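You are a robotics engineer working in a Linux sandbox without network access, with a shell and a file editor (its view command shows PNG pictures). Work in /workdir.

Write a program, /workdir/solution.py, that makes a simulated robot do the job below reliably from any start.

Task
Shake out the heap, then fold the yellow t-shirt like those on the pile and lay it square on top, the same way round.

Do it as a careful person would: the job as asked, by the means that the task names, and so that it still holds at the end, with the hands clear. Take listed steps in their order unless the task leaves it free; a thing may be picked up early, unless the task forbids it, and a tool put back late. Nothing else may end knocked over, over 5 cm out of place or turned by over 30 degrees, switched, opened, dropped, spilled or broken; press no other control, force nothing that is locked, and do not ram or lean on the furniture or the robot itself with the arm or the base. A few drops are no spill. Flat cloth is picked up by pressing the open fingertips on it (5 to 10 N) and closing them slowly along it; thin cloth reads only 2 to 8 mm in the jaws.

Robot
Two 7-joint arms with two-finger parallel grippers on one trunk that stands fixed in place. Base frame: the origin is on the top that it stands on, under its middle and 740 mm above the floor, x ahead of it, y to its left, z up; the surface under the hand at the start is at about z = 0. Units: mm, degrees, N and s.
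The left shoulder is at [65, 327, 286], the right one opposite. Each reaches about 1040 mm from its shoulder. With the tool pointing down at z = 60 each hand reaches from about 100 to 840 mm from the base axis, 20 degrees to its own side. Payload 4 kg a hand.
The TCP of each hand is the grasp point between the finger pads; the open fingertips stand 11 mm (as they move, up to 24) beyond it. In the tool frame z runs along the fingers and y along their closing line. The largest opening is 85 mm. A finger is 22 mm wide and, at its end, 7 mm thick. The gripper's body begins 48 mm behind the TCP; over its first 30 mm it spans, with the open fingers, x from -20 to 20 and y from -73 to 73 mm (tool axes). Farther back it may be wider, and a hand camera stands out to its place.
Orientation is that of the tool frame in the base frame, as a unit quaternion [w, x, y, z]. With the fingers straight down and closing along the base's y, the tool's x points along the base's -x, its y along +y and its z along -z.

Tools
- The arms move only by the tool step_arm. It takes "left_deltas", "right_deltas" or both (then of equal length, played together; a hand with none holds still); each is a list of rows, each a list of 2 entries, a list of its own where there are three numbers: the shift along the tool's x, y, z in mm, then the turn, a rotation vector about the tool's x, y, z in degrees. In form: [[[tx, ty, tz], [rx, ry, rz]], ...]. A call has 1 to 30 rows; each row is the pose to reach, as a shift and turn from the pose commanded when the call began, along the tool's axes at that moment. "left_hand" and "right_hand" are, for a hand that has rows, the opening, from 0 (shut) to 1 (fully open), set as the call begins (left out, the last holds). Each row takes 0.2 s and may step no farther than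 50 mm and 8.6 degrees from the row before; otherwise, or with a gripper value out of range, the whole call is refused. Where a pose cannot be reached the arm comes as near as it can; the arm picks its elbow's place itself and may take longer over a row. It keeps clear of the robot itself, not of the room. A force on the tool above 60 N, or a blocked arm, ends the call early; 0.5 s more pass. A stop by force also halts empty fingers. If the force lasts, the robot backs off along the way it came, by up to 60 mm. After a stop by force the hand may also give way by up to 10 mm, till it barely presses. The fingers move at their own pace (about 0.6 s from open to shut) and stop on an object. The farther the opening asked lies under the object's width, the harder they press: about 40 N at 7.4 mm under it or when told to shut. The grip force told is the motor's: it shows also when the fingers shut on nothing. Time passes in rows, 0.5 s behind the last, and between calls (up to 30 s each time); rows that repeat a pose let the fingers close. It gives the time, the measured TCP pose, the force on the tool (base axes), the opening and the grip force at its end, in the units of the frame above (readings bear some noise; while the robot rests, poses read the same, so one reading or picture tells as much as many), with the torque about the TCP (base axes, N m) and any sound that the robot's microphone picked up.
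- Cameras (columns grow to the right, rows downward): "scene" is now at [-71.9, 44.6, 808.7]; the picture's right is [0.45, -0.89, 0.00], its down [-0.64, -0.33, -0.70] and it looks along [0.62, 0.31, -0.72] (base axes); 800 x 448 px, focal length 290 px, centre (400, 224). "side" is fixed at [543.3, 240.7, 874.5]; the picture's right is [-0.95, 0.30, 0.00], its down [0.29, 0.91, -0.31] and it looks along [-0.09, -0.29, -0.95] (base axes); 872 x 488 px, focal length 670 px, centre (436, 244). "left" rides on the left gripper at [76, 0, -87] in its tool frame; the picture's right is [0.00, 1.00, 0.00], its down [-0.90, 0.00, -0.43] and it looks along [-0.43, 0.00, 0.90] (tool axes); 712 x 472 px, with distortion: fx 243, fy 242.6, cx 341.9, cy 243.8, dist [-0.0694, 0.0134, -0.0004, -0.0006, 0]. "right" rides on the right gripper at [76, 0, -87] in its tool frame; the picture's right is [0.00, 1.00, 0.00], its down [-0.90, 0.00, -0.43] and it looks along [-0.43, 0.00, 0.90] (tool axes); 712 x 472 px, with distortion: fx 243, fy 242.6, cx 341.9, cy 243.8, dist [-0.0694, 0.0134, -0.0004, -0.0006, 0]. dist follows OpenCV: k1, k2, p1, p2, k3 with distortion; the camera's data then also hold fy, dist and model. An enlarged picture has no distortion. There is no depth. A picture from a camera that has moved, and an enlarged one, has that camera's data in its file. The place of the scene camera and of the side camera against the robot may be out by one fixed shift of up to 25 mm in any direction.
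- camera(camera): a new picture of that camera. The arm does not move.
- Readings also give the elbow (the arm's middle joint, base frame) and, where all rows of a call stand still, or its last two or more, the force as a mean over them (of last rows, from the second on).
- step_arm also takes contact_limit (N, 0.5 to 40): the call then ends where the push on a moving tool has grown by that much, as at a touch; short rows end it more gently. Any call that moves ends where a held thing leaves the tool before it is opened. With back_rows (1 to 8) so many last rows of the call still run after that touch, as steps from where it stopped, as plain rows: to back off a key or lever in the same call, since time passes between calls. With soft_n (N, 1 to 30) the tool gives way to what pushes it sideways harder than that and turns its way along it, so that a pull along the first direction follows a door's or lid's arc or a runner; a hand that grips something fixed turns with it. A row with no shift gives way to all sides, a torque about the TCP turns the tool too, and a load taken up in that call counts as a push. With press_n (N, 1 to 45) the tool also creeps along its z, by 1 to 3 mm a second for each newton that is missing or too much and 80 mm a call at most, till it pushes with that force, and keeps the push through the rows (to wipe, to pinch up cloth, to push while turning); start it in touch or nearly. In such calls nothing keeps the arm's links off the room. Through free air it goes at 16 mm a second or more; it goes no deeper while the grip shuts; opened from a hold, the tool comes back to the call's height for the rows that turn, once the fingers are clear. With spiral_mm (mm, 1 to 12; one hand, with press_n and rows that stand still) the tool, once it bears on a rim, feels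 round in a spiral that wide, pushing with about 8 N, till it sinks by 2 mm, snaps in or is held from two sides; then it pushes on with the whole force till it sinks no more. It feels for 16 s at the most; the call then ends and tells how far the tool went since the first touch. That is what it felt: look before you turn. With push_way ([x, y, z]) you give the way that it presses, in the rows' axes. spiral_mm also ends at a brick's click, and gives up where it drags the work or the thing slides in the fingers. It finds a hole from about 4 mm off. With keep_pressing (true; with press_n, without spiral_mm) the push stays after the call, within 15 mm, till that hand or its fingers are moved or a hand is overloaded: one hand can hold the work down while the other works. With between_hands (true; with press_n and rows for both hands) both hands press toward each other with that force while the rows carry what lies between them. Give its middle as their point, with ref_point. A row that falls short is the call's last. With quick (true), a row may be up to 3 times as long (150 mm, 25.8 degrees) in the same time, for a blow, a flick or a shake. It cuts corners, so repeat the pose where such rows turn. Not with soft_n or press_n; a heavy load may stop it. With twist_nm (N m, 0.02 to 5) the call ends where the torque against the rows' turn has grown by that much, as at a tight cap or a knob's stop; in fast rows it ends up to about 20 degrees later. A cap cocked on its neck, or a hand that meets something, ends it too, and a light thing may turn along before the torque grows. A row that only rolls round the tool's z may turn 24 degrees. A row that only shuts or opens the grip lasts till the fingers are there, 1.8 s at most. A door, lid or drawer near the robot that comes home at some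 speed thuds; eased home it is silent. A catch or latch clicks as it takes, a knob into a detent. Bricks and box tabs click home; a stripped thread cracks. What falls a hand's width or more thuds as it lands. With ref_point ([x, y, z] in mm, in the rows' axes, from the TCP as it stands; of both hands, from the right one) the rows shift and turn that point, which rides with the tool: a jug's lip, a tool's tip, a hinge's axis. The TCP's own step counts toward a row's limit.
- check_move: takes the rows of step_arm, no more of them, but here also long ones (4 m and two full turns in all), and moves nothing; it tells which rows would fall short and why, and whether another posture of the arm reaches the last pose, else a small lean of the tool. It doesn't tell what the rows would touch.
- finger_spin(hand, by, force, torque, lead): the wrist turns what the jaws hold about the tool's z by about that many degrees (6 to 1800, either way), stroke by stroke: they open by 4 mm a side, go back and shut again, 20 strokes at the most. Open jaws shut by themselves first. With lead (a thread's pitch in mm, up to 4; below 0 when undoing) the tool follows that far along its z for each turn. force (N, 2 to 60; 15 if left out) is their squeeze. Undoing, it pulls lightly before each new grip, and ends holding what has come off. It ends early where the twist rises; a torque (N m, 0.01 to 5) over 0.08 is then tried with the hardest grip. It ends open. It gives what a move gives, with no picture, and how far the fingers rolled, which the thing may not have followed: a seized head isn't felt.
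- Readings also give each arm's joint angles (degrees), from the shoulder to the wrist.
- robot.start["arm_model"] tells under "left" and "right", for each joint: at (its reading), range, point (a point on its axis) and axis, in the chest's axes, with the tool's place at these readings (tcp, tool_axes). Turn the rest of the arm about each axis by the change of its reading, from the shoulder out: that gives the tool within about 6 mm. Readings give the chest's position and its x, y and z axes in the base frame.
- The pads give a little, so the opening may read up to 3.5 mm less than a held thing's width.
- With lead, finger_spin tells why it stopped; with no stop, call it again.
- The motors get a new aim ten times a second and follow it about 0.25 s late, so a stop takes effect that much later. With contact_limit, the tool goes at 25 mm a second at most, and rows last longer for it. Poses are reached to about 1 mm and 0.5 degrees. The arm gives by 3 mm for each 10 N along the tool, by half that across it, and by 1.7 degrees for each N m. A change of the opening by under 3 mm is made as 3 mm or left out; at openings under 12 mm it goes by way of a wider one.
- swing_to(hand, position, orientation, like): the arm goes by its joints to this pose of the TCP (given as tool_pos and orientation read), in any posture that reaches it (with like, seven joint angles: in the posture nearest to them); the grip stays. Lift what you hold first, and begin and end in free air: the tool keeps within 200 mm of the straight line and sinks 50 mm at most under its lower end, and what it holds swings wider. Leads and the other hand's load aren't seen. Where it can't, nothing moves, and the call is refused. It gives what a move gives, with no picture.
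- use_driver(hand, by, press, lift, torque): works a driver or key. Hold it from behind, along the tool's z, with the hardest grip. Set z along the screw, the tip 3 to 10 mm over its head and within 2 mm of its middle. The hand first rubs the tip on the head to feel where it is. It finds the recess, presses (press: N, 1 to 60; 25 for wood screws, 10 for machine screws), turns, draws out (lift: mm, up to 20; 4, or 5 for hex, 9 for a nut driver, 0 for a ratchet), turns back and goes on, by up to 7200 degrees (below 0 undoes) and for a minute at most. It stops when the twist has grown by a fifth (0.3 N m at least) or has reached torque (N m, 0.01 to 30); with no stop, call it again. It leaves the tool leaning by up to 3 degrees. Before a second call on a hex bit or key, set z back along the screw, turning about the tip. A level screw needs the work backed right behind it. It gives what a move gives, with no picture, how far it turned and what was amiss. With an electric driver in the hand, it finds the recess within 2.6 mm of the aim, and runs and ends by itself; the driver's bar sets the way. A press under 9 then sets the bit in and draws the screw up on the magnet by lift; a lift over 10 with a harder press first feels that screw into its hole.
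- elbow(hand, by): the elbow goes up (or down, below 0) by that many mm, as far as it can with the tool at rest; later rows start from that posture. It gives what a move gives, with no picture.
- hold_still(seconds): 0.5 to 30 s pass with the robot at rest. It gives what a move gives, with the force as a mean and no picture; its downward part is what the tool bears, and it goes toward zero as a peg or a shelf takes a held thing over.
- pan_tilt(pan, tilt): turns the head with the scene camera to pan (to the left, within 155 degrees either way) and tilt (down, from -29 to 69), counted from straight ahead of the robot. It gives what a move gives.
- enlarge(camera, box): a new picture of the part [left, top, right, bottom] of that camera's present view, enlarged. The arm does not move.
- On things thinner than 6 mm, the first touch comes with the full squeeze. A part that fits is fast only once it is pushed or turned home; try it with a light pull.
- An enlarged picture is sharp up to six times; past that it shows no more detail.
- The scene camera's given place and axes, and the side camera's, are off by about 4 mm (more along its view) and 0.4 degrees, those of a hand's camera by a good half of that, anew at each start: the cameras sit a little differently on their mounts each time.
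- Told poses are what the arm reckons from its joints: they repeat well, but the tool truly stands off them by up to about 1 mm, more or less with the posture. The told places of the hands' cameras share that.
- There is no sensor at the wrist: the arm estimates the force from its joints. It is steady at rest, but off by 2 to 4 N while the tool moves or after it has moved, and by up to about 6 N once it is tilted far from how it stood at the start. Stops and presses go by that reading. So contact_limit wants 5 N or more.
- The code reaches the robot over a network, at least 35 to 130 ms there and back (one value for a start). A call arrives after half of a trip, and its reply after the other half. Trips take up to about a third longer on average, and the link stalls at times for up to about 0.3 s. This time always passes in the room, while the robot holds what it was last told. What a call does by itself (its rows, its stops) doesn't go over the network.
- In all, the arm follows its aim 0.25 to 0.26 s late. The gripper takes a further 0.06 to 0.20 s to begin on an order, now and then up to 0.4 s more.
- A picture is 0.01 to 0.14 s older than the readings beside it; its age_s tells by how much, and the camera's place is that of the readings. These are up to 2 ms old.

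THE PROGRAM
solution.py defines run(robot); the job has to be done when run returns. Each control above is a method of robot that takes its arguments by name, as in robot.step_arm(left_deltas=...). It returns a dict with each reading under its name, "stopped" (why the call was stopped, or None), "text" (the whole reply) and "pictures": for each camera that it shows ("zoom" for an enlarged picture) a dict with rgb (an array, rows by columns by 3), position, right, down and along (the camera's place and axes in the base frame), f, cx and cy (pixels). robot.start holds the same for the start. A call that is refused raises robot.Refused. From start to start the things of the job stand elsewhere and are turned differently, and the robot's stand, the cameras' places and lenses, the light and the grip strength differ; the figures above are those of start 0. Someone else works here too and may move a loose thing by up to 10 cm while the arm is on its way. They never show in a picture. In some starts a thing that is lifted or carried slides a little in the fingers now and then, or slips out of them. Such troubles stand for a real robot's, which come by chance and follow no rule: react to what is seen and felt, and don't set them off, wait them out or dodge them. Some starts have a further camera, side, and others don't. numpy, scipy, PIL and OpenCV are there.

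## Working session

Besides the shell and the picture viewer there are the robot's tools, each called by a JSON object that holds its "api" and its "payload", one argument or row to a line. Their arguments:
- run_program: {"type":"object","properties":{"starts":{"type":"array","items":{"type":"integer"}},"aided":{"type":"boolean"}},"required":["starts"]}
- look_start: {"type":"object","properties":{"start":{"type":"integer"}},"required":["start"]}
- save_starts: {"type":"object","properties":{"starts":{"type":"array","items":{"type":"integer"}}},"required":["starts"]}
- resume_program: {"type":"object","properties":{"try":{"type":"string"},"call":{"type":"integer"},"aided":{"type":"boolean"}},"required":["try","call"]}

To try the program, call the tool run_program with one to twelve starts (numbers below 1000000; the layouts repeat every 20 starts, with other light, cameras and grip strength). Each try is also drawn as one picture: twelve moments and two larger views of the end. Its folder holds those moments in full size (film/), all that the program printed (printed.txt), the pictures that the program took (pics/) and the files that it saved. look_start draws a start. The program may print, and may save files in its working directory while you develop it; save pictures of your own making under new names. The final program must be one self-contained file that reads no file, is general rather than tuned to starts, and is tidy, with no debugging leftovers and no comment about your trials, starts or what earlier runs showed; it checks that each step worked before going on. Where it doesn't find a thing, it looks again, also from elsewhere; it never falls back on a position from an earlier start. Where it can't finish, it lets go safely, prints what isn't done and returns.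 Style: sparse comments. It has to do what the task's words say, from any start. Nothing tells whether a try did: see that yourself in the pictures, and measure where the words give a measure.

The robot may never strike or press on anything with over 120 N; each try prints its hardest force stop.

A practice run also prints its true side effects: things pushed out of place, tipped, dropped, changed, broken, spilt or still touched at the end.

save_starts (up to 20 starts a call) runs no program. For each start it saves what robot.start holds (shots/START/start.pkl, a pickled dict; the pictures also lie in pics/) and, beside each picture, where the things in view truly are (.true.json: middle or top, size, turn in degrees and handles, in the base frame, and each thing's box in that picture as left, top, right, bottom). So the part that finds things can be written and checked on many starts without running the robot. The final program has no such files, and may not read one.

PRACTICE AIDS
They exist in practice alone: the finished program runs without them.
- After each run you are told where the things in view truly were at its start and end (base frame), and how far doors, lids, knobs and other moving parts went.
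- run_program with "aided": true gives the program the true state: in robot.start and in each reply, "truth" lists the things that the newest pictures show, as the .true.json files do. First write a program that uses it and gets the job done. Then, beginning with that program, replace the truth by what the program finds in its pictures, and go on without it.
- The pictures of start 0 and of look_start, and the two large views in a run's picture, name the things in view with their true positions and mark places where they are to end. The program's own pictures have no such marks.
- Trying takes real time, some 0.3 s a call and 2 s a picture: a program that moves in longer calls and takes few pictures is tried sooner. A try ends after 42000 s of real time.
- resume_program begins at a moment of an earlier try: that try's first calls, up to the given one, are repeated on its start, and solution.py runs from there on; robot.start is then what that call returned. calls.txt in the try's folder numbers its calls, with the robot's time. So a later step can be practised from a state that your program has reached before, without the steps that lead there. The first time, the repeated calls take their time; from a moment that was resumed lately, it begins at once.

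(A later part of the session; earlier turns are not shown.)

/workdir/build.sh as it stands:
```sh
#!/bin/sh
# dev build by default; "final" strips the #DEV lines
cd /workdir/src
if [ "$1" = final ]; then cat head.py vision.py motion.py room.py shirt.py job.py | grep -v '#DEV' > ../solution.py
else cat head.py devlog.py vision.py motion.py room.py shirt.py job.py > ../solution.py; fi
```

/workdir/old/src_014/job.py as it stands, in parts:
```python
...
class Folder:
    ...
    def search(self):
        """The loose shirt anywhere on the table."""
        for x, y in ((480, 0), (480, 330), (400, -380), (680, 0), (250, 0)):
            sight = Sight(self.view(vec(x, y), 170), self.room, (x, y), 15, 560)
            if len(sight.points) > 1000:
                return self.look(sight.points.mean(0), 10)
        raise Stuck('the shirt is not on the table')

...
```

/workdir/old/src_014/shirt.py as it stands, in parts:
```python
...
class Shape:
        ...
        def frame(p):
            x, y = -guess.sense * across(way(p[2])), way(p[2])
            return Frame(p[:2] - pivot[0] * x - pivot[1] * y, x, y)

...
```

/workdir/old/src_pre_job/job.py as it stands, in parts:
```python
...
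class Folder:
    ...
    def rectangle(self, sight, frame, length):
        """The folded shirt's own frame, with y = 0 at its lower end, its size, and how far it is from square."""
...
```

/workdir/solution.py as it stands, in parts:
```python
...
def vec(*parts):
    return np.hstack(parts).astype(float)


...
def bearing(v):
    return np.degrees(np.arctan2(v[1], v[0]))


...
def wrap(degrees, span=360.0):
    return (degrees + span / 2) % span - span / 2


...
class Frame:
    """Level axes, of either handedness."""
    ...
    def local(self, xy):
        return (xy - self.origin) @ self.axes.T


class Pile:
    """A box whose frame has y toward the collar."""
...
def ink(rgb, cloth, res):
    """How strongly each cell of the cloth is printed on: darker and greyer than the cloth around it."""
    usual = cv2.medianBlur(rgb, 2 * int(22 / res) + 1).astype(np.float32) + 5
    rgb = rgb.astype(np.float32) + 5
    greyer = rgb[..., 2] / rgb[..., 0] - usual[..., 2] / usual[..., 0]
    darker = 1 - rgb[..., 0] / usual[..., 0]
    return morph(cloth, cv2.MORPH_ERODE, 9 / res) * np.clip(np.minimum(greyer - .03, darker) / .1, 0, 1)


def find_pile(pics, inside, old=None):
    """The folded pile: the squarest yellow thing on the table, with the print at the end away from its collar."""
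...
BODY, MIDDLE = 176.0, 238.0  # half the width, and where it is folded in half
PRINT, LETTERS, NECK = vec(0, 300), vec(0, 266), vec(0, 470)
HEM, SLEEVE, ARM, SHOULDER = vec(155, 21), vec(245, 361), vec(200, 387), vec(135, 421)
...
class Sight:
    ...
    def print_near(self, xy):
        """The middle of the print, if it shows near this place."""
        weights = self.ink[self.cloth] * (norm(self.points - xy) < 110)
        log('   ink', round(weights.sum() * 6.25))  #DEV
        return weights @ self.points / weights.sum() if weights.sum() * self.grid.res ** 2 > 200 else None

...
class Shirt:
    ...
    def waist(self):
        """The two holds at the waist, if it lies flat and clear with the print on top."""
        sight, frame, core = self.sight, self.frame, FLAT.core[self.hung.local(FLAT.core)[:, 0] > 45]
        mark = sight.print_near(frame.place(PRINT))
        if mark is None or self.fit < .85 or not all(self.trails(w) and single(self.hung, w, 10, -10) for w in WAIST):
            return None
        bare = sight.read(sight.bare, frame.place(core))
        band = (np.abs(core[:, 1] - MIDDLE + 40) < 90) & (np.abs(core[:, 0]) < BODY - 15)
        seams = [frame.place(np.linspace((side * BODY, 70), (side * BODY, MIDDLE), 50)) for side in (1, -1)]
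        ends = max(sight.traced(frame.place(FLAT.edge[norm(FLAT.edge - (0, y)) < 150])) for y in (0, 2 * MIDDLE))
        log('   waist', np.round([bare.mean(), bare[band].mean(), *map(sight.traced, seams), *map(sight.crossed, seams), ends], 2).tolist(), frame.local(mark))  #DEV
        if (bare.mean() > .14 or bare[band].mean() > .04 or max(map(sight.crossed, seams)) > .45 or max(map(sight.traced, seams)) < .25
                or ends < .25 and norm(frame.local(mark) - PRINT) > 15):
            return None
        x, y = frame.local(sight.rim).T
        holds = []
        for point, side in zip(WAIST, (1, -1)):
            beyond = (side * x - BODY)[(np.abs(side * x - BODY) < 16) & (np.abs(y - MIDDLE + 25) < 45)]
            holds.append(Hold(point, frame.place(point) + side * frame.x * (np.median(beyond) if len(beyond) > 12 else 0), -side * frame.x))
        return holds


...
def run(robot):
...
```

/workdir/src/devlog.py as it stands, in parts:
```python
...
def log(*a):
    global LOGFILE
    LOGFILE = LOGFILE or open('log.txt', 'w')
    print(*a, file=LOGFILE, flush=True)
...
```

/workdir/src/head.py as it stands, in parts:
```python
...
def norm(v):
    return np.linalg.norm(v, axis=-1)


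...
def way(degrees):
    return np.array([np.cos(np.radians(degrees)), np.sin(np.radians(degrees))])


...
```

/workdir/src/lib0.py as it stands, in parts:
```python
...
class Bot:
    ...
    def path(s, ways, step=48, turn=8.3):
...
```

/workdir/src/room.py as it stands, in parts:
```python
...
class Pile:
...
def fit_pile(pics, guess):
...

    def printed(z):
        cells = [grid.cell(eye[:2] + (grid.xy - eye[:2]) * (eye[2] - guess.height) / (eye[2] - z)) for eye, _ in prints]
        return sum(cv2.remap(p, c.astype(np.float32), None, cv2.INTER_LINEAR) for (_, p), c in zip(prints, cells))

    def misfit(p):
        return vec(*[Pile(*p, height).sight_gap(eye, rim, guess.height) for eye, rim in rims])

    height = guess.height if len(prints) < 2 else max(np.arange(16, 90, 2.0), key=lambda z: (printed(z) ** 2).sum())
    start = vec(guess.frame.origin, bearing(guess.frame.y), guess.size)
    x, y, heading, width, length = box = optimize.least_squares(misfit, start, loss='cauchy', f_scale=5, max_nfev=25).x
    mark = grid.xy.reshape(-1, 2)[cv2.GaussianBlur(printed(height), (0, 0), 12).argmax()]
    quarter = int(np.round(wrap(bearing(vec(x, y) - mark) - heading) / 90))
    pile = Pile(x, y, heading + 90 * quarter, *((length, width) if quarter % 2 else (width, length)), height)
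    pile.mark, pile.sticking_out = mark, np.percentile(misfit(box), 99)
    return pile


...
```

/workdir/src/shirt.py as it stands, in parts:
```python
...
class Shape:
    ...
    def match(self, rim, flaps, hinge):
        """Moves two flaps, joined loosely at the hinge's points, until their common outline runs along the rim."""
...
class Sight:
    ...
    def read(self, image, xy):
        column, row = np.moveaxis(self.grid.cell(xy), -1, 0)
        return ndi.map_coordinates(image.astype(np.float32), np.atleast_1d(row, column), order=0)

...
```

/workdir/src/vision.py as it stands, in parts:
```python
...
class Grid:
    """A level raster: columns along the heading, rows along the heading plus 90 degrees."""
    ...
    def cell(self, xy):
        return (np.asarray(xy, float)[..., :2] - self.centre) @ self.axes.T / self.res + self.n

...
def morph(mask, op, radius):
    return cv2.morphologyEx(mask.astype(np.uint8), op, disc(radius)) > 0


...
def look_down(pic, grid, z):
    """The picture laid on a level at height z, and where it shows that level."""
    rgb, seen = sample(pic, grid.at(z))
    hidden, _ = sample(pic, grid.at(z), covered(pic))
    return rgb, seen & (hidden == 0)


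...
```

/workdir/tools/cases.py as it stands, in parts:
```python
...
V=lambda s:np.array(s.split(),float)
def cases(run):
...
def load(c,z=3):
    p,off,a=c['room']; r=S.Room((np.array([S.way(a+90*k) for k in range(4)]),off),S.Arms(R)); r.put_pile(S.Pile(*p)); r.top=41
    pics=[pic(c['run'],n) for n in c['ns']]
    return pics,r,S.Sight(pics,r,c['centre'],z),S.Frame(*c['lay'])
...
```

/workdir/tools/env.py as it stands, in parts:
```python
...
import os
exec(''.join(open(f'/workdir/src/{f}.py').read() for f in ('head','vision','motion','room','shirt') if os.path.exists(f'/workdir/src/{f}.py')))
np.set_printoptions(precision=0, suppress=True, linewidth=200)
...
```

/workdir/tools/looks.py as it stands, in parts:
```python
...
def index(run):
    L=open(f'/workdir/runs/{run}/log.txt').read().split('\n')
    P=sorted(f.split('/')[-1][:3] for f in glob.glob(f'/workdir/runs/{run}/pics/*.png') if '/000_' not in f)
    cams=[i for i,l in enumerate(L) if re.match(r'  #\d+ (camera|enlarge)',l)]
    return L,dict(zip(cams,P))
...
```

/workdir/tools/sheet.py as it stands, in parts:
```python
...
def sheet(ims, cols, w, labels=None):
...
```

View /tmp/s.png

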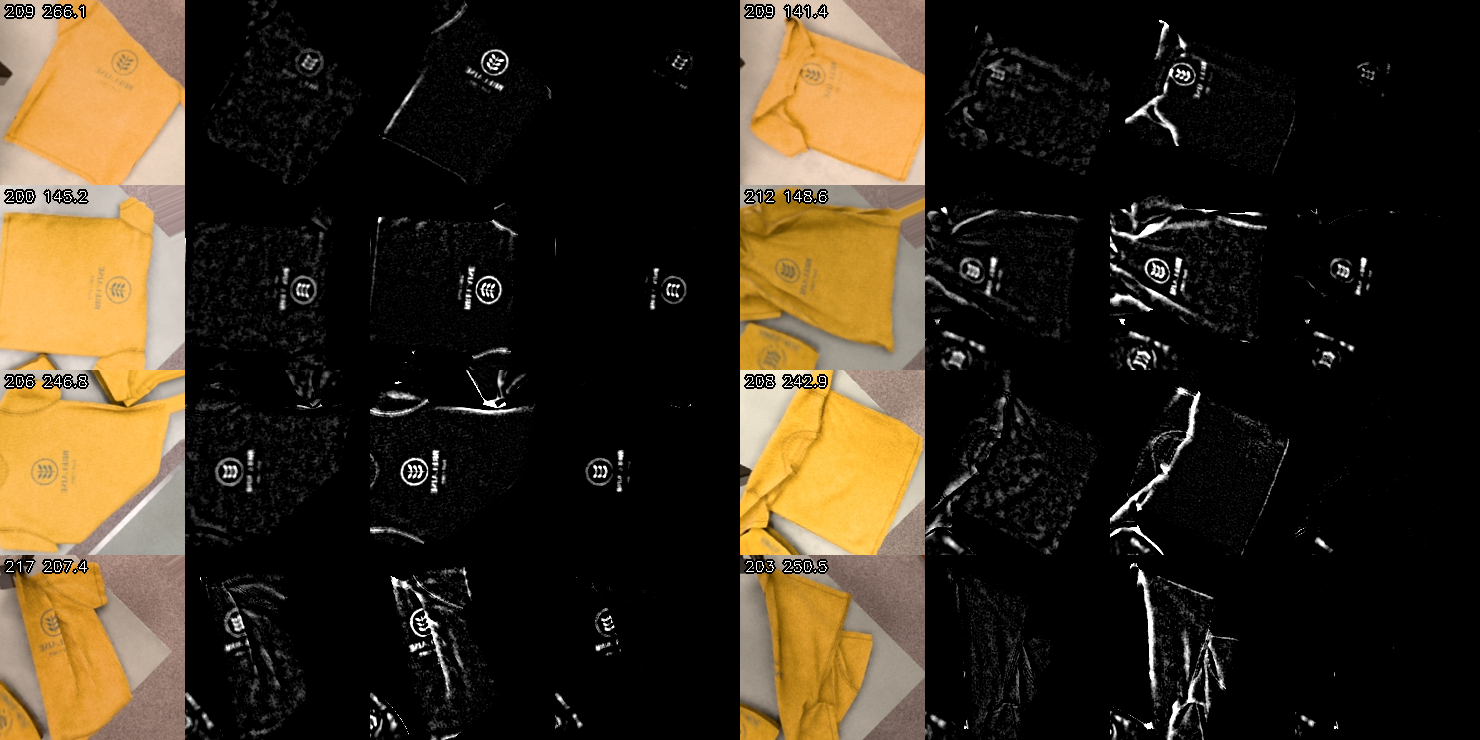

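```bash
cd /workdir; cat > /tmp/t4.py <<'E'
import sys; sys.path[:0]=['/workdir','/workdir/tools']
from cases import *; import cv2
old=S.ink
def mk(a,b,c,sm):
  def ink(rgb,cloth,res):
    usual = cv2.medianBlur(rgb, 2 * int(22 / res) + 1).astype(np.float32) + 5
    rgb = rgb.astype(np.float32) + 5
    greyer = cv2.GaussianBlur(rgb[..., 2] / rgb[..., 0] - usual[..., 2] / usual[..., 0],(0,0),sm/res)
    darker = 1 - rgb[..., 0] / usual[..., 0]
    return S.morph(cloth, cv2.MORPH_ERODE, 9 / res) * np.clip((darker-a)/.06,0,1)*np.clip((greyer-b-c*darker)/.015, 0, 1)
  return ink
def one(c):
    out=f"{c['run'][9:]} {c['t']:5.1f} {c['kind']}"
    for f in (old,mk(.04,.01,.1,2),mk(.04,.005,.15,2.5),mk(.05,.015,.05,2.5)):
        S.ink=f; pics,r,s,lay=load(c)
        if f is old:
            arc=S.way(np.linspace(0,360,48,endpoint=False)).T; pl=s.points[::1].reshape(-1,1,2)
            sc=np.max([s.read(s.rough,pl+arc*rr).reshape(-1,6,8).mean(2).min(1) for rr in (30,32,34)],0); ring=pl[sc.argmax(),0]; out+=f' ring {sc.max():.3f}'; ok=sc.max()>.02
        w=s.ink[s.cloth]*(S.norm(s.points-ring)<120 if ok else 1); m=w@s.points/(w.sum()+1e-9)
        out+=f' | {w.sum()*6.25:5.0f} '+(f'{S.norm(m-ring):3.0f}' if ok else '   ')
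    return out
from multiprocessing import Pool
for l in Pool(2).map(one,[c for a in sys.argv[1:] for c in cases(a)]): print(l)
E
OMP_NUM_THREADS=1 python /tmp/t4.py 016_start{200,201,202,203,204,206,207,208,209,212,215,217}
```

```text
200 108.8 ends ring 0.016 |   333     |   423     |   408     |   386    
200 145.2 pair ring 0.040 |  1298  17 |  2395  17 |  2357  17 |  2134  16
200 175.6 half ring 0.034 |  1245  14 |  2481  15 |  2390  14 |  2270  15
201 103.1 ends ring 0.009 |  1239     |  1947     |  1825     |  1814    
201 149.2 ends ring 0.024 |   455  84 |   669  86 |   622  85 |   628  87
201 231.2 ends ring 0.014 |  1466     |  2346     |  2273     |  2171    
201 267.1 pair ring 0.018 |    53     |    60     |    45     |    38    
202 108.2 ends ring 0.056 |  2200  22 |  3119  23 |  3046  23 |  2879  22
202 143.8 pair ring 0.067 |  2476  22 |  3404  23 |  3349  22 |  3142  22
202 183.5 half ring 0.049 |  2113  14 |  3053  16 |  3011  16 |  2878  16
203 100.3 ends ring 0.052 |  1672  14 |  2564  14 |  2504  15 |  2390  13
203 134.5 pair ring 0.051 |  1655  18 |  2805  19 |  2731  19 |  2624  18
203 250.5 ends ring 0.017 |    25     |    34     |    31     |    28    
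204 113.2 ends ring 0.027 |   325 103 |   448 102 |   440 102 |   422 102
204 145.6 pair ring 0.046 |  1789  26 |  2597  26 |  2514  27 |  2407  26
204 178.5 half ring 0.045 |  1756  16 |  2661  15 |  2565  14 |  2475  14
204 268.7 ends ring 0.036 |   513  99 |   724 101 |   683 101 |   701 101
206 108.7 ends ring 0.014 |   166     |   283     |   246     |   224    
206 145.3 pair ring 0.005 |    36     |    67     |    62     |    32    
206 179.5 pair ring 0.025 |  1635  18 |  2568  18 |  2524  17 |  2318  17
206 213.8 pair ring 0.020 |  1673     |  2604     |  2513     |  2404    
206 246.8 pair ring 0.040 |  1685  20 |  2859  21 |  2818  21 |  2611  20
206 273.8 pair ring 0.045 |  1807  16 |  2728  17 |  2688  17 |  2460  16
207 109.2 ends ring 0.014 |  1332     |  1957     |  1880     |  1766    
207 142.2 pair ring 0.054 |  2404  19 |  3217  21 |  3201  21 |  2986  20
207 179.0 half ring 0.057 |  1940  14 |  2710  14 |  2618  13 |  2519  14
208 110.4 ends ring 0.007 |  1411     |  2054     |  1991     |  1908    
208 161.6 ends ring 0.038 |  1719  16 |  2628  15 |  2543  14 |  2477  14
208 210.4 ends ring 0.029 |    12  21 |     1  65 |     0  68 |     0 426
208 242.9 pair ring 0.007 |    52     |    16     |    15     |     5    
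208 277.8 half ring 0.005 |    13     |     4     |     4     |     3    
208 341.9 ends ring 0.005 |    29     |    28     |    32     |    27    
209 104.7 ends ring 0.005 |     1     |     0     |     0     |     0    
209 141.4 pair ring 0.009 |   321     |   836     |   777     |   724    
209 234.4 ends ring 0.007 |   619     |  1476     |  1402     |  1347    
209 266.1 pair ring 0.025 |   375   9 |  1323  12 |  1200  13 |  1115  12
212 107.3 ends ring 0.010 |   704     |  1282     |  1228     |  1158    
212 148.6 pair ring 0.017 |  1643     |  2664     |  2574     |  2373    
212 225.4 ends ring 0.023 |     0 201 |     0 201 |     0 201 |     0 201
212 276.0 ends ring 0.020 |    13     |    13     |    13     |     6    
215 108.4 ends ring 0.038 |    69  57 |    54  53 |    47  51 |    35  50
215 142.5 pair ring 0.054 |  1559  17 |  2876  19 |  2806  19 |  2606  17
215 173.9 half ring 0.034 |  1205  12 |  2401  12 |  2306  11 |  2249  12
217 101.3 ends ring 0.038 |     5  75 |     5  82 |     6  82 |     2  95
217 150.1 ends ring 0.011 |   842     |  1339     |  1271     |  1206    
217 207.4 ends ring 0.047 |    17  71 |    34  77 |    26  80 |    17  80
217 256.9 ends ring 0.006 |  1021     |  1815     |  1767     |  1639    
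```

```bash
cd /workdir; cat > tools/sub.py <<'E'
def sub(f,a,b):
    f='/workdir/src/'+f+'.py'; s=open(f).read(); assert s.count(a)==1,(f,a,s.count(a)); open(f,'w').write(s.replace(a,b))
def cut(f,a,b,new):
    f='/workdir/src/'+f+'.py'; s=open(f).read(); i=s.index(a); j=s.index(b,i); open(f,'w').write(s[:i]+new+s[j:])
E
cat tools/t_pile.py; cp solution.py /tmp/sol_old.py; python - <<'E'
import sys; sys.path[:0]=['/workdir/tools']
from sub import *
sub('room',"    greyer = rgb[..., 2] / rgb[..., 0] - usual[..., 2] / usual[..., 0]\n","    greyer = cv2.GaussianBlur(rgb[..., 2] / rgb[..., 0] - usual[..., 2] / usual[..., 0], (0, 0), 2.5 / res)\n")
sub('room',"np.clip(np.minimum(greyer - .03, darker) / .1, 0, 1)","np.clip((darker - .04) / .06, 0, 1) * np.clip((greyer - .005 - .15 * darker) / .015, 0, 1)")
sub('shirt',"** 2 > 200 else None","** 2 > 170 else None")
sub('shirt',"vec(0, 300), vec(0, 266)","vec(0, 295), vec(0, 266)")
sub('shirt',"norm(frame.local(mark) - PRINT) > 15","norm(frame.local(mark) - PRINT) > 18")
E
./build.sh
cat > /tmp/t5.py <<'E'
import sys,re,ast,glob; sys.path[:0]=['/workdir','/workdir/tools','/tmp']
from cases import *; import sol_old as O; O.log=S.log
def one(run):
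    L,P=index(run); out=''; ns=[]; first=True; txt='\n'.join(L)
    m=re.search(r'table \[(.*?)\] (\S+)',txt); nr=np.array([S.way(float(m[2])+90*k) for k in range(4)]); off=V(m[1]); inside=lambda xy:(off-xy@nr.T).min(-1)
    old={}
    for i,l in enumerate(L):
        if i in P and 'side' not in l: ns.append(P[i])
        m=re.search(r'TRUE PILE (.*)',l)
        if m: (c,y),=ast.literal_eval(m[1])[:1]; F=S.Frame(S.vec(c),S.way(y),S.way(y+90))
        if l.startswith('pile [') and first or l.startswith('pile now') or l.startswith('stack '):
            pics=[pic(run,n) for n in (ns if first else ns[-2:])]; out+=f'\n{run[9:]} {l[:8]}'
            for M in (O,S):
                o=old.get(M); 
                if l.startswith('stack'): o=M.Pile(*o.frame.origin,S.bearing(o.frame.y),*o.size,o.height+18)
                p=M.find_pile(pics,inside,o)
                if p is None: out+=' NONE'; continue
                old[M]=p; out+=f' | {F.local(p.frame.origin)} {S.wrap(S.bearing(p.frame.y)-y-90):5.1f} {p.size} {p.height:.0f} mark {F.local(p.mark)}'
            first=False
    return out
from multiprocessing import Pool
print(''.join(Pool(2).map(one,sys.argv[1:])))
E
OMP_NUM_THREADS=1 python /tmp/t5.py 016_start{200,201,202,203,204,206,207,208,209,212,215,217} 014_start{120,124,129,132,136,137}
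```

```text
exec(open('tools/env.py').read())
from layouts import *
for d in sorted(glob.glob('runs/00[56]_*')):
    fs=sorted(glob.glob(f'{d}/pics/*.png')); fs=[f for f in fs if '/000_' not in f]
    pics=[loadpic(f[:-4]) for f in fs]; i=int(d.split('start')[1])%20
    N,o=np.array([way(45+90*k) for k in range(4)]),vec(TAB[i][0],800-TAB[i][1] if i not in(6,16) else 700,800-TAB[i][0] if i in(6,16) else 700,TAB[i][1])
    t=time.time(); p=find_pile(pics,lambda xy:(o-xy@N.T).min(-1)); T=layout(i)[2][0]
    if p is None: print(d,None); continue
    print(d,p.frame.local(vec(T['centre'][:2])),round(wrap(bearing(p.frame.y)-T['yaw']-90),1),p.size,round(p.height),round(time.time()-t,1))

200 pile [33 | [-3. -6.]  -0.3 [195. 220.] 40 mark [-11. -60.] | [-3. -6.]  -0.3 [195. 220.] 40 mark [-10. -57.]
200 pile now | [-2. -3.]  -1.3 [203. 227.] 28 mark [ -9. -55.] | [-2. -3.]  -1.3 [203. 227.] 28 mark [ -9. -53.]
200 stack [- | [-16.  -6.]  -2.5 [205. 229.] 64 mark [ -4. -55.] | [-14.  -6.]  -2.3 [230. 244.] 16 mark [ -4. -62.]
201 pile [36 | [ 3. -5.]  -1.7 [194. 220.] 42 mark [ -6. -58.] | [ 3. -5.]  -1.7 [194. 220.] 42 mark [ -6. -55.]
202 pile [35 | [-1. -4.]  -1.1 [202. 230.] 40 mark [ -5. -54.] | [-1. -4.]  -1.1 [202. 230.] 40 mark [ -5. -50.]
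202 pile now | [2. 1.]  -0.3 [200. 225.] 40 mark [ -4. -49.] | [2. 1.]  -0.3 [200. 225.] 40 mark [ -3. -48.]
202 stack [1 | [12.  1.]   1.2 [211. 235.] 64 mark [  6. -45.] | [12.  1.]   1.2 [211. 235.] 64 mark [  7. -46.]
203 pile [26 | [-1. -6.]  -0.7 [200. 226.] 32 mark [ -8. -55.] | [-1. -5.]  -0.7 [201. 229.] 30 mark [-10. -49.]
204 pile [18 | [-1. -4.]  -1.2 [199. 225.] 32 mark [ -7. -55.] | [-1. -4.]  -1.2 [199. 225.] 32 mark [ -8. -51.]
204 pile now | [ 2. -2.]  -2.1 [203. 228.] 32 mark [ -5. -52.] | [ 2. -2.]  -2.1 [203. 228.] 32 mark [ -5. -50.]
206 pile [ 5 | [ 1. -2.]  -1.1 [201. 226.] 30 mark [ -6. -56.] | [ 1. -1.]  -0.7 [200. 225.] 32 mark [ -7. -51.]
207 pile [28 | [ -3. -10.]  -2.5 [192. 224.] 32 mark [-10. -62.] | [ -3. -10.]  -2.5 [192. 224.] 32 mark [-11. -56.]
207 pile now | [ 1. -7.]  -1.1 [200. 227.] 32 mark [ -6. -57.] | [ 1. -7.]  -1.1 [200. 227.] 32 mark [ -5. -53.]
207 stack [  | [ 6. -8.]  -0.9 [209. 240.] 58 mark [-11. -64.] | [ 6. -7.]  -0.9 [208. 240.] 60 mark [-11. -64.]
208 pile [21 | [-0. -4.]  -1.9 [199. 230.] 28 mark [ -6. -56.] | [-0. -4.]  -1.9 [199. 230.] 28 mark [ -8. -55.]
208 pile now | [ 3. -2.]  -0.5 [202. 231.] 28 mark [ -4. -55.] | [ 3. -2.]  -0.5 [202. 231.] 28 mark [ -6. -52.]
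209 pile [32 | [-0. -7.]   0.3 [200. 228.] 32 mark [ -6. -61.] | [ 0. -6.]   0.2 [201. 230.] 30 mark [ -7. -58.]
212 pile [33 | [ 1. -5.]  -2.7 [199. 228.] 34 mark [ -5. -56.] | [ 1. -5.]  -2.7 [199. 228.] 34 mark [ -5. -51.]
215 pile [31 | [-3. -7.]  -2.2 [199. 223.] 36 mark [-10. -60.] | [-3. -7.]  -2.2 [199. 223.] 36 mark [ -9. -56.]
215 pile now | [-1. -3.]  -0.1 [201. 226.] 36 mark [ -5. -54.] | [-1. -3.]  -0.1 [201. 226.] 36 mark [ -5. -51.]
215 stack [- | [-13.  -7.]  -0.4 [210. 240.] 58 mark [-13. -46.] | [-13.  -6.]  -0.5 [209. 239.] 60 mark [-13. -46.]
217 pile [23 | [-1. -7.]  -0.2 [201. 227.] 32 mark [ -8. -63.] | [-1. -7.]  -0.2 [201. 227.] 32 mark [ -8. -58.]
120 pile [33 | [ 3. -5.]   0.0 [195. 221.] 44 mark [ -6. -59.] | [ 3. -5.]   0.0 [195. 221.] 44 mark [ -5. -53.]
120 pile now | [ 3. -3.]  -2.0 [205. 228.] 26 mark [ -1. -53.] | [ 3. -3.]  -2.0 [205. 228.] 26 mark [ -2. -51.]
124 pile [18 | [-0. -1.]  -1.3 [198. 223.] 36 mark [ -7. -54.] | [ 0. -1.]  -1.3 [197. 222.] 38 mark [ -6. -52.]
129 pile [32 | [-0. -9.]  -0.4 [200. 223.] 40 mark [ -3. -61.] | [-0. -9.]  -0.4 [200. 223.] 40 mark [ -4. -59.]
132 pile [33 | [-1. -7.]  -1.9 [202. 231.] 28 mark [ -6. -57.] | [-1. -7.]  -1.9 [202. 231.] 28 mark [ -6. -52.]
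136 pile [ 4 | [ 2. -0.]  -0.8 [199. 224.] 36 mark [ -4. -56.] | [ 2. -0.]  -0.8 [199. 224.] 36 mark [ -2. -54.]
137 pile [23 | [-1. -7.]  -1.8 [200. 226.] 32 mark [ -8. -59.] | [-1. -7.]  -1.8 [200. 226.] 32 mark [ -7. -57.]
```

```bash
cd /workdir; python - <<'E'
import sys; sys.path[:0]=['/workdir/tools']
from sub import *
sub('room',"        return sum(cv2.remap(p, c.astype(np.float32), None, cv2.INTER_LINEAR) for (_, p), c in zip(prints, cells))\n",
"""        return np.array([cv2.remap(p, c.astype(np.float32), None, cv2.INTER_LINEAR) for (_, p), c in zip(prints, cells)])

    def agreement(z):
        layers = printed(z)
        return (layers.sum(0) ** 2).sum() / (layers ** 2).sum()
""")
sub('room',"key=lambda z: (printed(z) ** 2).sum())","key=agreement)")
sub('room',"cv2.GaussianBlur(printed(height), (0, 0), 12)","cv2.GaussianBlur(printed(height).sum(0), (0, 0), 12)")
E
./build.sh; OMP_NUM_THREADS=1 python /tmp/t5.py 016_start{200,201,202,203,204,206,207,208,209,212,215,217} 014_start{120,124,129,132,136,137} | cut -d'|' -f1,3; cat tools/mock.py | head -150
```

```text
200 pile [33 | [-2. -5.]  -0.4 [197. 221.] 38 mark [-10. -57.]
200 pile now | [-3. -3.]  -1.4 [199. 224.] 34 mark [-10. -51.]
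200 stack [- | [-13.  -6.]  -2.6 [208. 227.] 68 mark [ -3. -56.]
201 pile [36 | [ 2. -6.]  -1.4 [194. 219.] 44 mark [ -6. -55.]
202 pile [35 | [-1. -4.]  -1.1 [202. 230.] 40 mark [ -5. -50.]
202 pile now | [2. 1.]  -0.4 [201. 226.] 38 mark [ -3. -48.]
202 stack [1 | [12.  0.]   1.0 [210. 232.] 66 mark [  7. -46.]
203 pile [26 | [-1. -6.]  -0.7 [200. 226.] 32 mark [ -9. -52.]
204 pile [18 | [-1. -4.]  -0.8 [198. 224.] 34 mark [ -6. -51.]
204 pile now | [ 2. -2.]  -1.6 [203. 228.] 32 mark [ -6. -50.]
206 pile [ 5 | [ 1. -1.]  -0.7 [200. 225.] 32 mark [ -7. -51.]
207 pile [28 | [ -3. -10.]  -2.5 [192. 224.] 32 mark [-11. -56.]
207 pile now | [ 1. -7.]  -1.1 [200. 227.] 32 mark [ -5. -53.]
207 stack [  | [ 6. -7.]  -0.9 [208. 240.] 60 mark [-11. -64.]
208 pile [21 | [-0. -4.]  -1.9 [199. 230.] 28 mark [ -8. -55.]
208 pile now | [ 3. -3.]  -0.7 [200. 228.] 34 mark [ -5. -54.]
209 pile [32 | [ 0. -6.]   0.2 [201. 230.] 30 mark [ -7. -58.]
212 pile [33 | [ 1. -5.]  -2.7 [199. 228.] 34 mark [ -5. -51.]
215 pile [31 | [-3. -7.]  -2.2 [199. 223.] 36 mark [ -9. -56.]
215 pile now | [-1. -3.]  -0.1 [203. 227.] 34 mark [ -5. -51.]
215 stack [- | [-13.  -6.]  -0.6 [208. 238.] 62 mark [-13. -46.]
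217 pile [23 | [-1. -7.]  -0.2 [201. 227.] 32 mark [ -8. -58.]
120 pile [33 | [ 2. -6.]   0.2 [194. 220.] 46 mark [ -7. -54.]
120 pile now | [ 4. -3.]  -0.9 [202. 227.] 28 mark [ -2. -51.]
124 pile [18 | [ 0. -1.]  -1.3 [197. 222.] 38 mark [ -6. -52.]
129 pile [32 | [-0. -9.]  -0.4 [200. 223.] 40 mark [ -4. -59.]
132 pile [33 | [-1. -7.]  -1.9 [202. 231.] 28 mark [ -6. -52.]
136 pile [ 4 | [ 2. -0.]  -0.8 [199. 224.] 36 mark [ -2. -54.]
137 pile [23 | [-1. -7.]  -1.8 [200. 226.] 32 mark [ -7. -57.]
"Kinematic stand-in for the robot: checks row limits and reach."
import sys,pickle,numpy as np; sys.path.insert(0,'/workdir/src')
from lib0 import Arm,Rot
class Refused(Exception): pass
class Mock:
    Refused=Refused
    def __init__(s,i):
        s.start=pickle.load(open(f'/workdir/shots/{i}/start.pkl','rb'))
        import json
        T={}
        for c in ('scene','left','right'):
            for t in json.load(open(f'/workdir/shots/{i}/pics/000_{c}.true.json'))['things']: T[tuple(t['centre'])]=t
        s.start['truth']=list(T.values())
        s.A={h:Arm(s.start['arm_model'][h],np.array(s.start['chest position'])) for h in('left','right')}
        s.q={h:np.radians(s.start[h+'_joint angles']) for h in s.A}; s.w={h:85. for h in s.A}; s.t=0; s.bad=[]; s.minsep=1e9
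    def read(s,text=''):
        L={'time':round(s.t,1),'stopped':None,'text':'time'+text,'pictures':{}}
        for h,a in s.A.items():
            p,R,P,_=a.fk(s.q[h])
            L[h+'_tool_pos']=np.round(p,1).tolist(); L[h+'_orientation']=np.round(np.roll(Rot.from_matrix(R).as_quat(),1),3).tolist()
            L[h+'_ft_force']=[0,0,0]; L[h+'_grip_width']=s.w[h]; L[h+'_grip_force']=0; L[h+'_joint angles']=np.degrees(s.q[h]).round(1).tolist(); L[h+'_elbow']=P[3].tolist()
        return L
    def swing_to(s,hand,position,orientation,like=None):
        q,e=s.A[hand].ik(np.array(position),Rot.from_quat(np.roll(orientation,-1)),np.radians(like),200)
        if e>2: raise Refused('swing')
        if np.abs(np.degrees(q)-like).max()>8: print('like differs',np.degrees(q),like)
        s.q[hand]=q; s.t+=3; return s.read()
    def sep(s):
        pts={}
        for h,a in s.A.items():
            p,R,P,_=a.fk(s.q[h]); c=[]
            for A,B,r in((P[1],P[3],48),(P[3],P[5],45),(P[5],p-R[:,2]*110,45),(p-R[:,2]*110,p-R[:,2]*48,40),(p-R[:,2]*48,p,12)):
                c+=[np.r_[A+(B-A)*k,r] for k in np.linspace(0,1,8)]
            c+=[np.r_[p+R@[76,0,-87],25],np.r_[p+R@[55,0,-160],30]]+[np.r_[p+R@[0,k*(25+s.w[h]*.35),-50],20] for k in(-1,1)]
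            pts[h]=np.array(c)
        a,b=pts['left'],pts['right']
        d=(np.linalg.norm(a[:,None,:3]-b[None,:,:3],axis=2)-a[:,None,3]-b[None,:,3]).min()
        mast=np.array([[0,0,50],[40,0,100],[0,0,150]]+[[-z*.08,0,z] for z in range(200,850,50)])
        m=min((np.linalg.norm(c[:,None,:3]-mast[None],axis=2)-c[:,None,3]-45).min() for c in(a,b))
        return d,m
    def step_arm(s,**kw):
        hs=[h for h in s.A if h+'_deltas' in kw]; n=len(kw[hs[0]+'_deltas']); assert 1<=n<=30
        k=3 if kw.get('quick') else 1; txt=''
        assert not(kw.get('quick') and ('press_n' in kw or 'soft_n' in kw))
        base={h:s.A[h].fk(s.q[h])[:2] for h in hs}; prev={h:(np.zeros(3),Rot.identity()) for h in hs}
        for h in s.A:
            if h+'_hand' in kw: assert h in hs and 0<=kw[h+'_hand']<=1; s.w[h]=max(4.,85*kw[h+'_hand'])
        for i in range(n):
            dt=.2
            for h in hs:
                assert len(kw[h+'_deltas'])==n
                t,r=kw[h+'_deltas'][i]; t=np.array(t); r=Rot.from_rotvec(r,degrees=True)
                if np.linalg.norm(t-prev[h][0])>50*k or np.degrees((prev[h][1].inv()*r).magnitude())>8.6*k: raise Refused(f'row {i} {np.linalg.norm(t-prev[h][0])} {np.degrees((prev[h][1].inv()*r).magnitude())}')
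                prev[h]=(t,r); p,R=base[h]
                q0=s.q[h].copy(); q=q0.copy(); q[2]*=.8
                q,e=s.A[h].ik(p+R@t,Rot.from_matrix(R)*r,q)
                dt=max(dt,np.degrees(np.abs(q-q0)).max()/60); s.q[h]=q
                if e>3: txt+=f'\n{h} short row {i} by {e:.0f} q {np.degrees(q).round()}'
            s.t+=dt
            d,m=s.sep()
            if d<10 or m<10: txt+=f'\nrow {i} close: arms {d:.0f} mast {m:.0f}'
            if txt: break
        if txt: s.bad.append(txt)
        s.t+=.5; return s.read(txt)
    def pan_tilt(s,**kw): s.t+=1.5; return s.read()
    def hold_still(s,seconds): s.t+=seconds; return s.read()
    def camera(s,camera): return {'pictures':{camera:s.start['pictures'][camera]},'text':''}
    def enlarge(s,camera,box): return {'pictures':{'zoom':s.start['pictures'][camera]},'text':''}
```

```bash
cd /workdir; cat > /tmp/t6.py <<'E'
import sys,re,ast,glob; sys.path[:0]=['/workdir','/workdir/tools','/tmp']
from cases import *; import cv2; from sheet import sheet
ims=[];lab=[]
for run in sys.argv[1:]:
    L,P=index(run); txt='\n'.join(L); ns=[]
    for i,l in enumerate(L):
        if i in P and 'side' not in l: ns.append(P[i])
        m=re.match(r'pile now \[(.*?)\] (\S+) \[(.*?)\] (\S+)',l)
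        if m: pile=S.Pile(*V(m[1]),float(m[2]),*V(m[3]),float(m[4]))
        if l.startswith('stack '):
            g=S.Grid(pile.frame.origin,170,1.25,S.bearing(pile.frame.x)); row=[]
            for n in ns[-2:]:
                p=pic(run,n); rgb,seen=S.look_down(p,g,56); sh=np.log(rgb[...,0].astype(np.float32)+5); r=cv2.GaussianBlur(sh,(0,0),8)-cv2.GaussianBlur(sh,(0,0),2)
                im=rgb[...,::-1].copy(); e=g.cell(p['position'][:2]).astype(int); cv2.circle(im,tuple(e.tolist()),3,(0,0,255),-1)
                cv2.rectangle(im,*[tuple(g.cell(pile.frame(s*107,s*122)).astype(int).tolist()) for s in (1,-1)],(255,0,0),1)
                row+=[im[::-1],np.dstack([(np.clip(r/.05,0,1)*255).astype(np.uint8)]*3)[::-1]]
            ims.append(np.hstack(row)); lab.append(run)
cv2.imwrite('/tmp/s.png',sheet(ims,1,ims[0].shape[1],lab))
E
python /tmp/t6.py 016_start{200,202,207,215}
```

```text
(no output)
```

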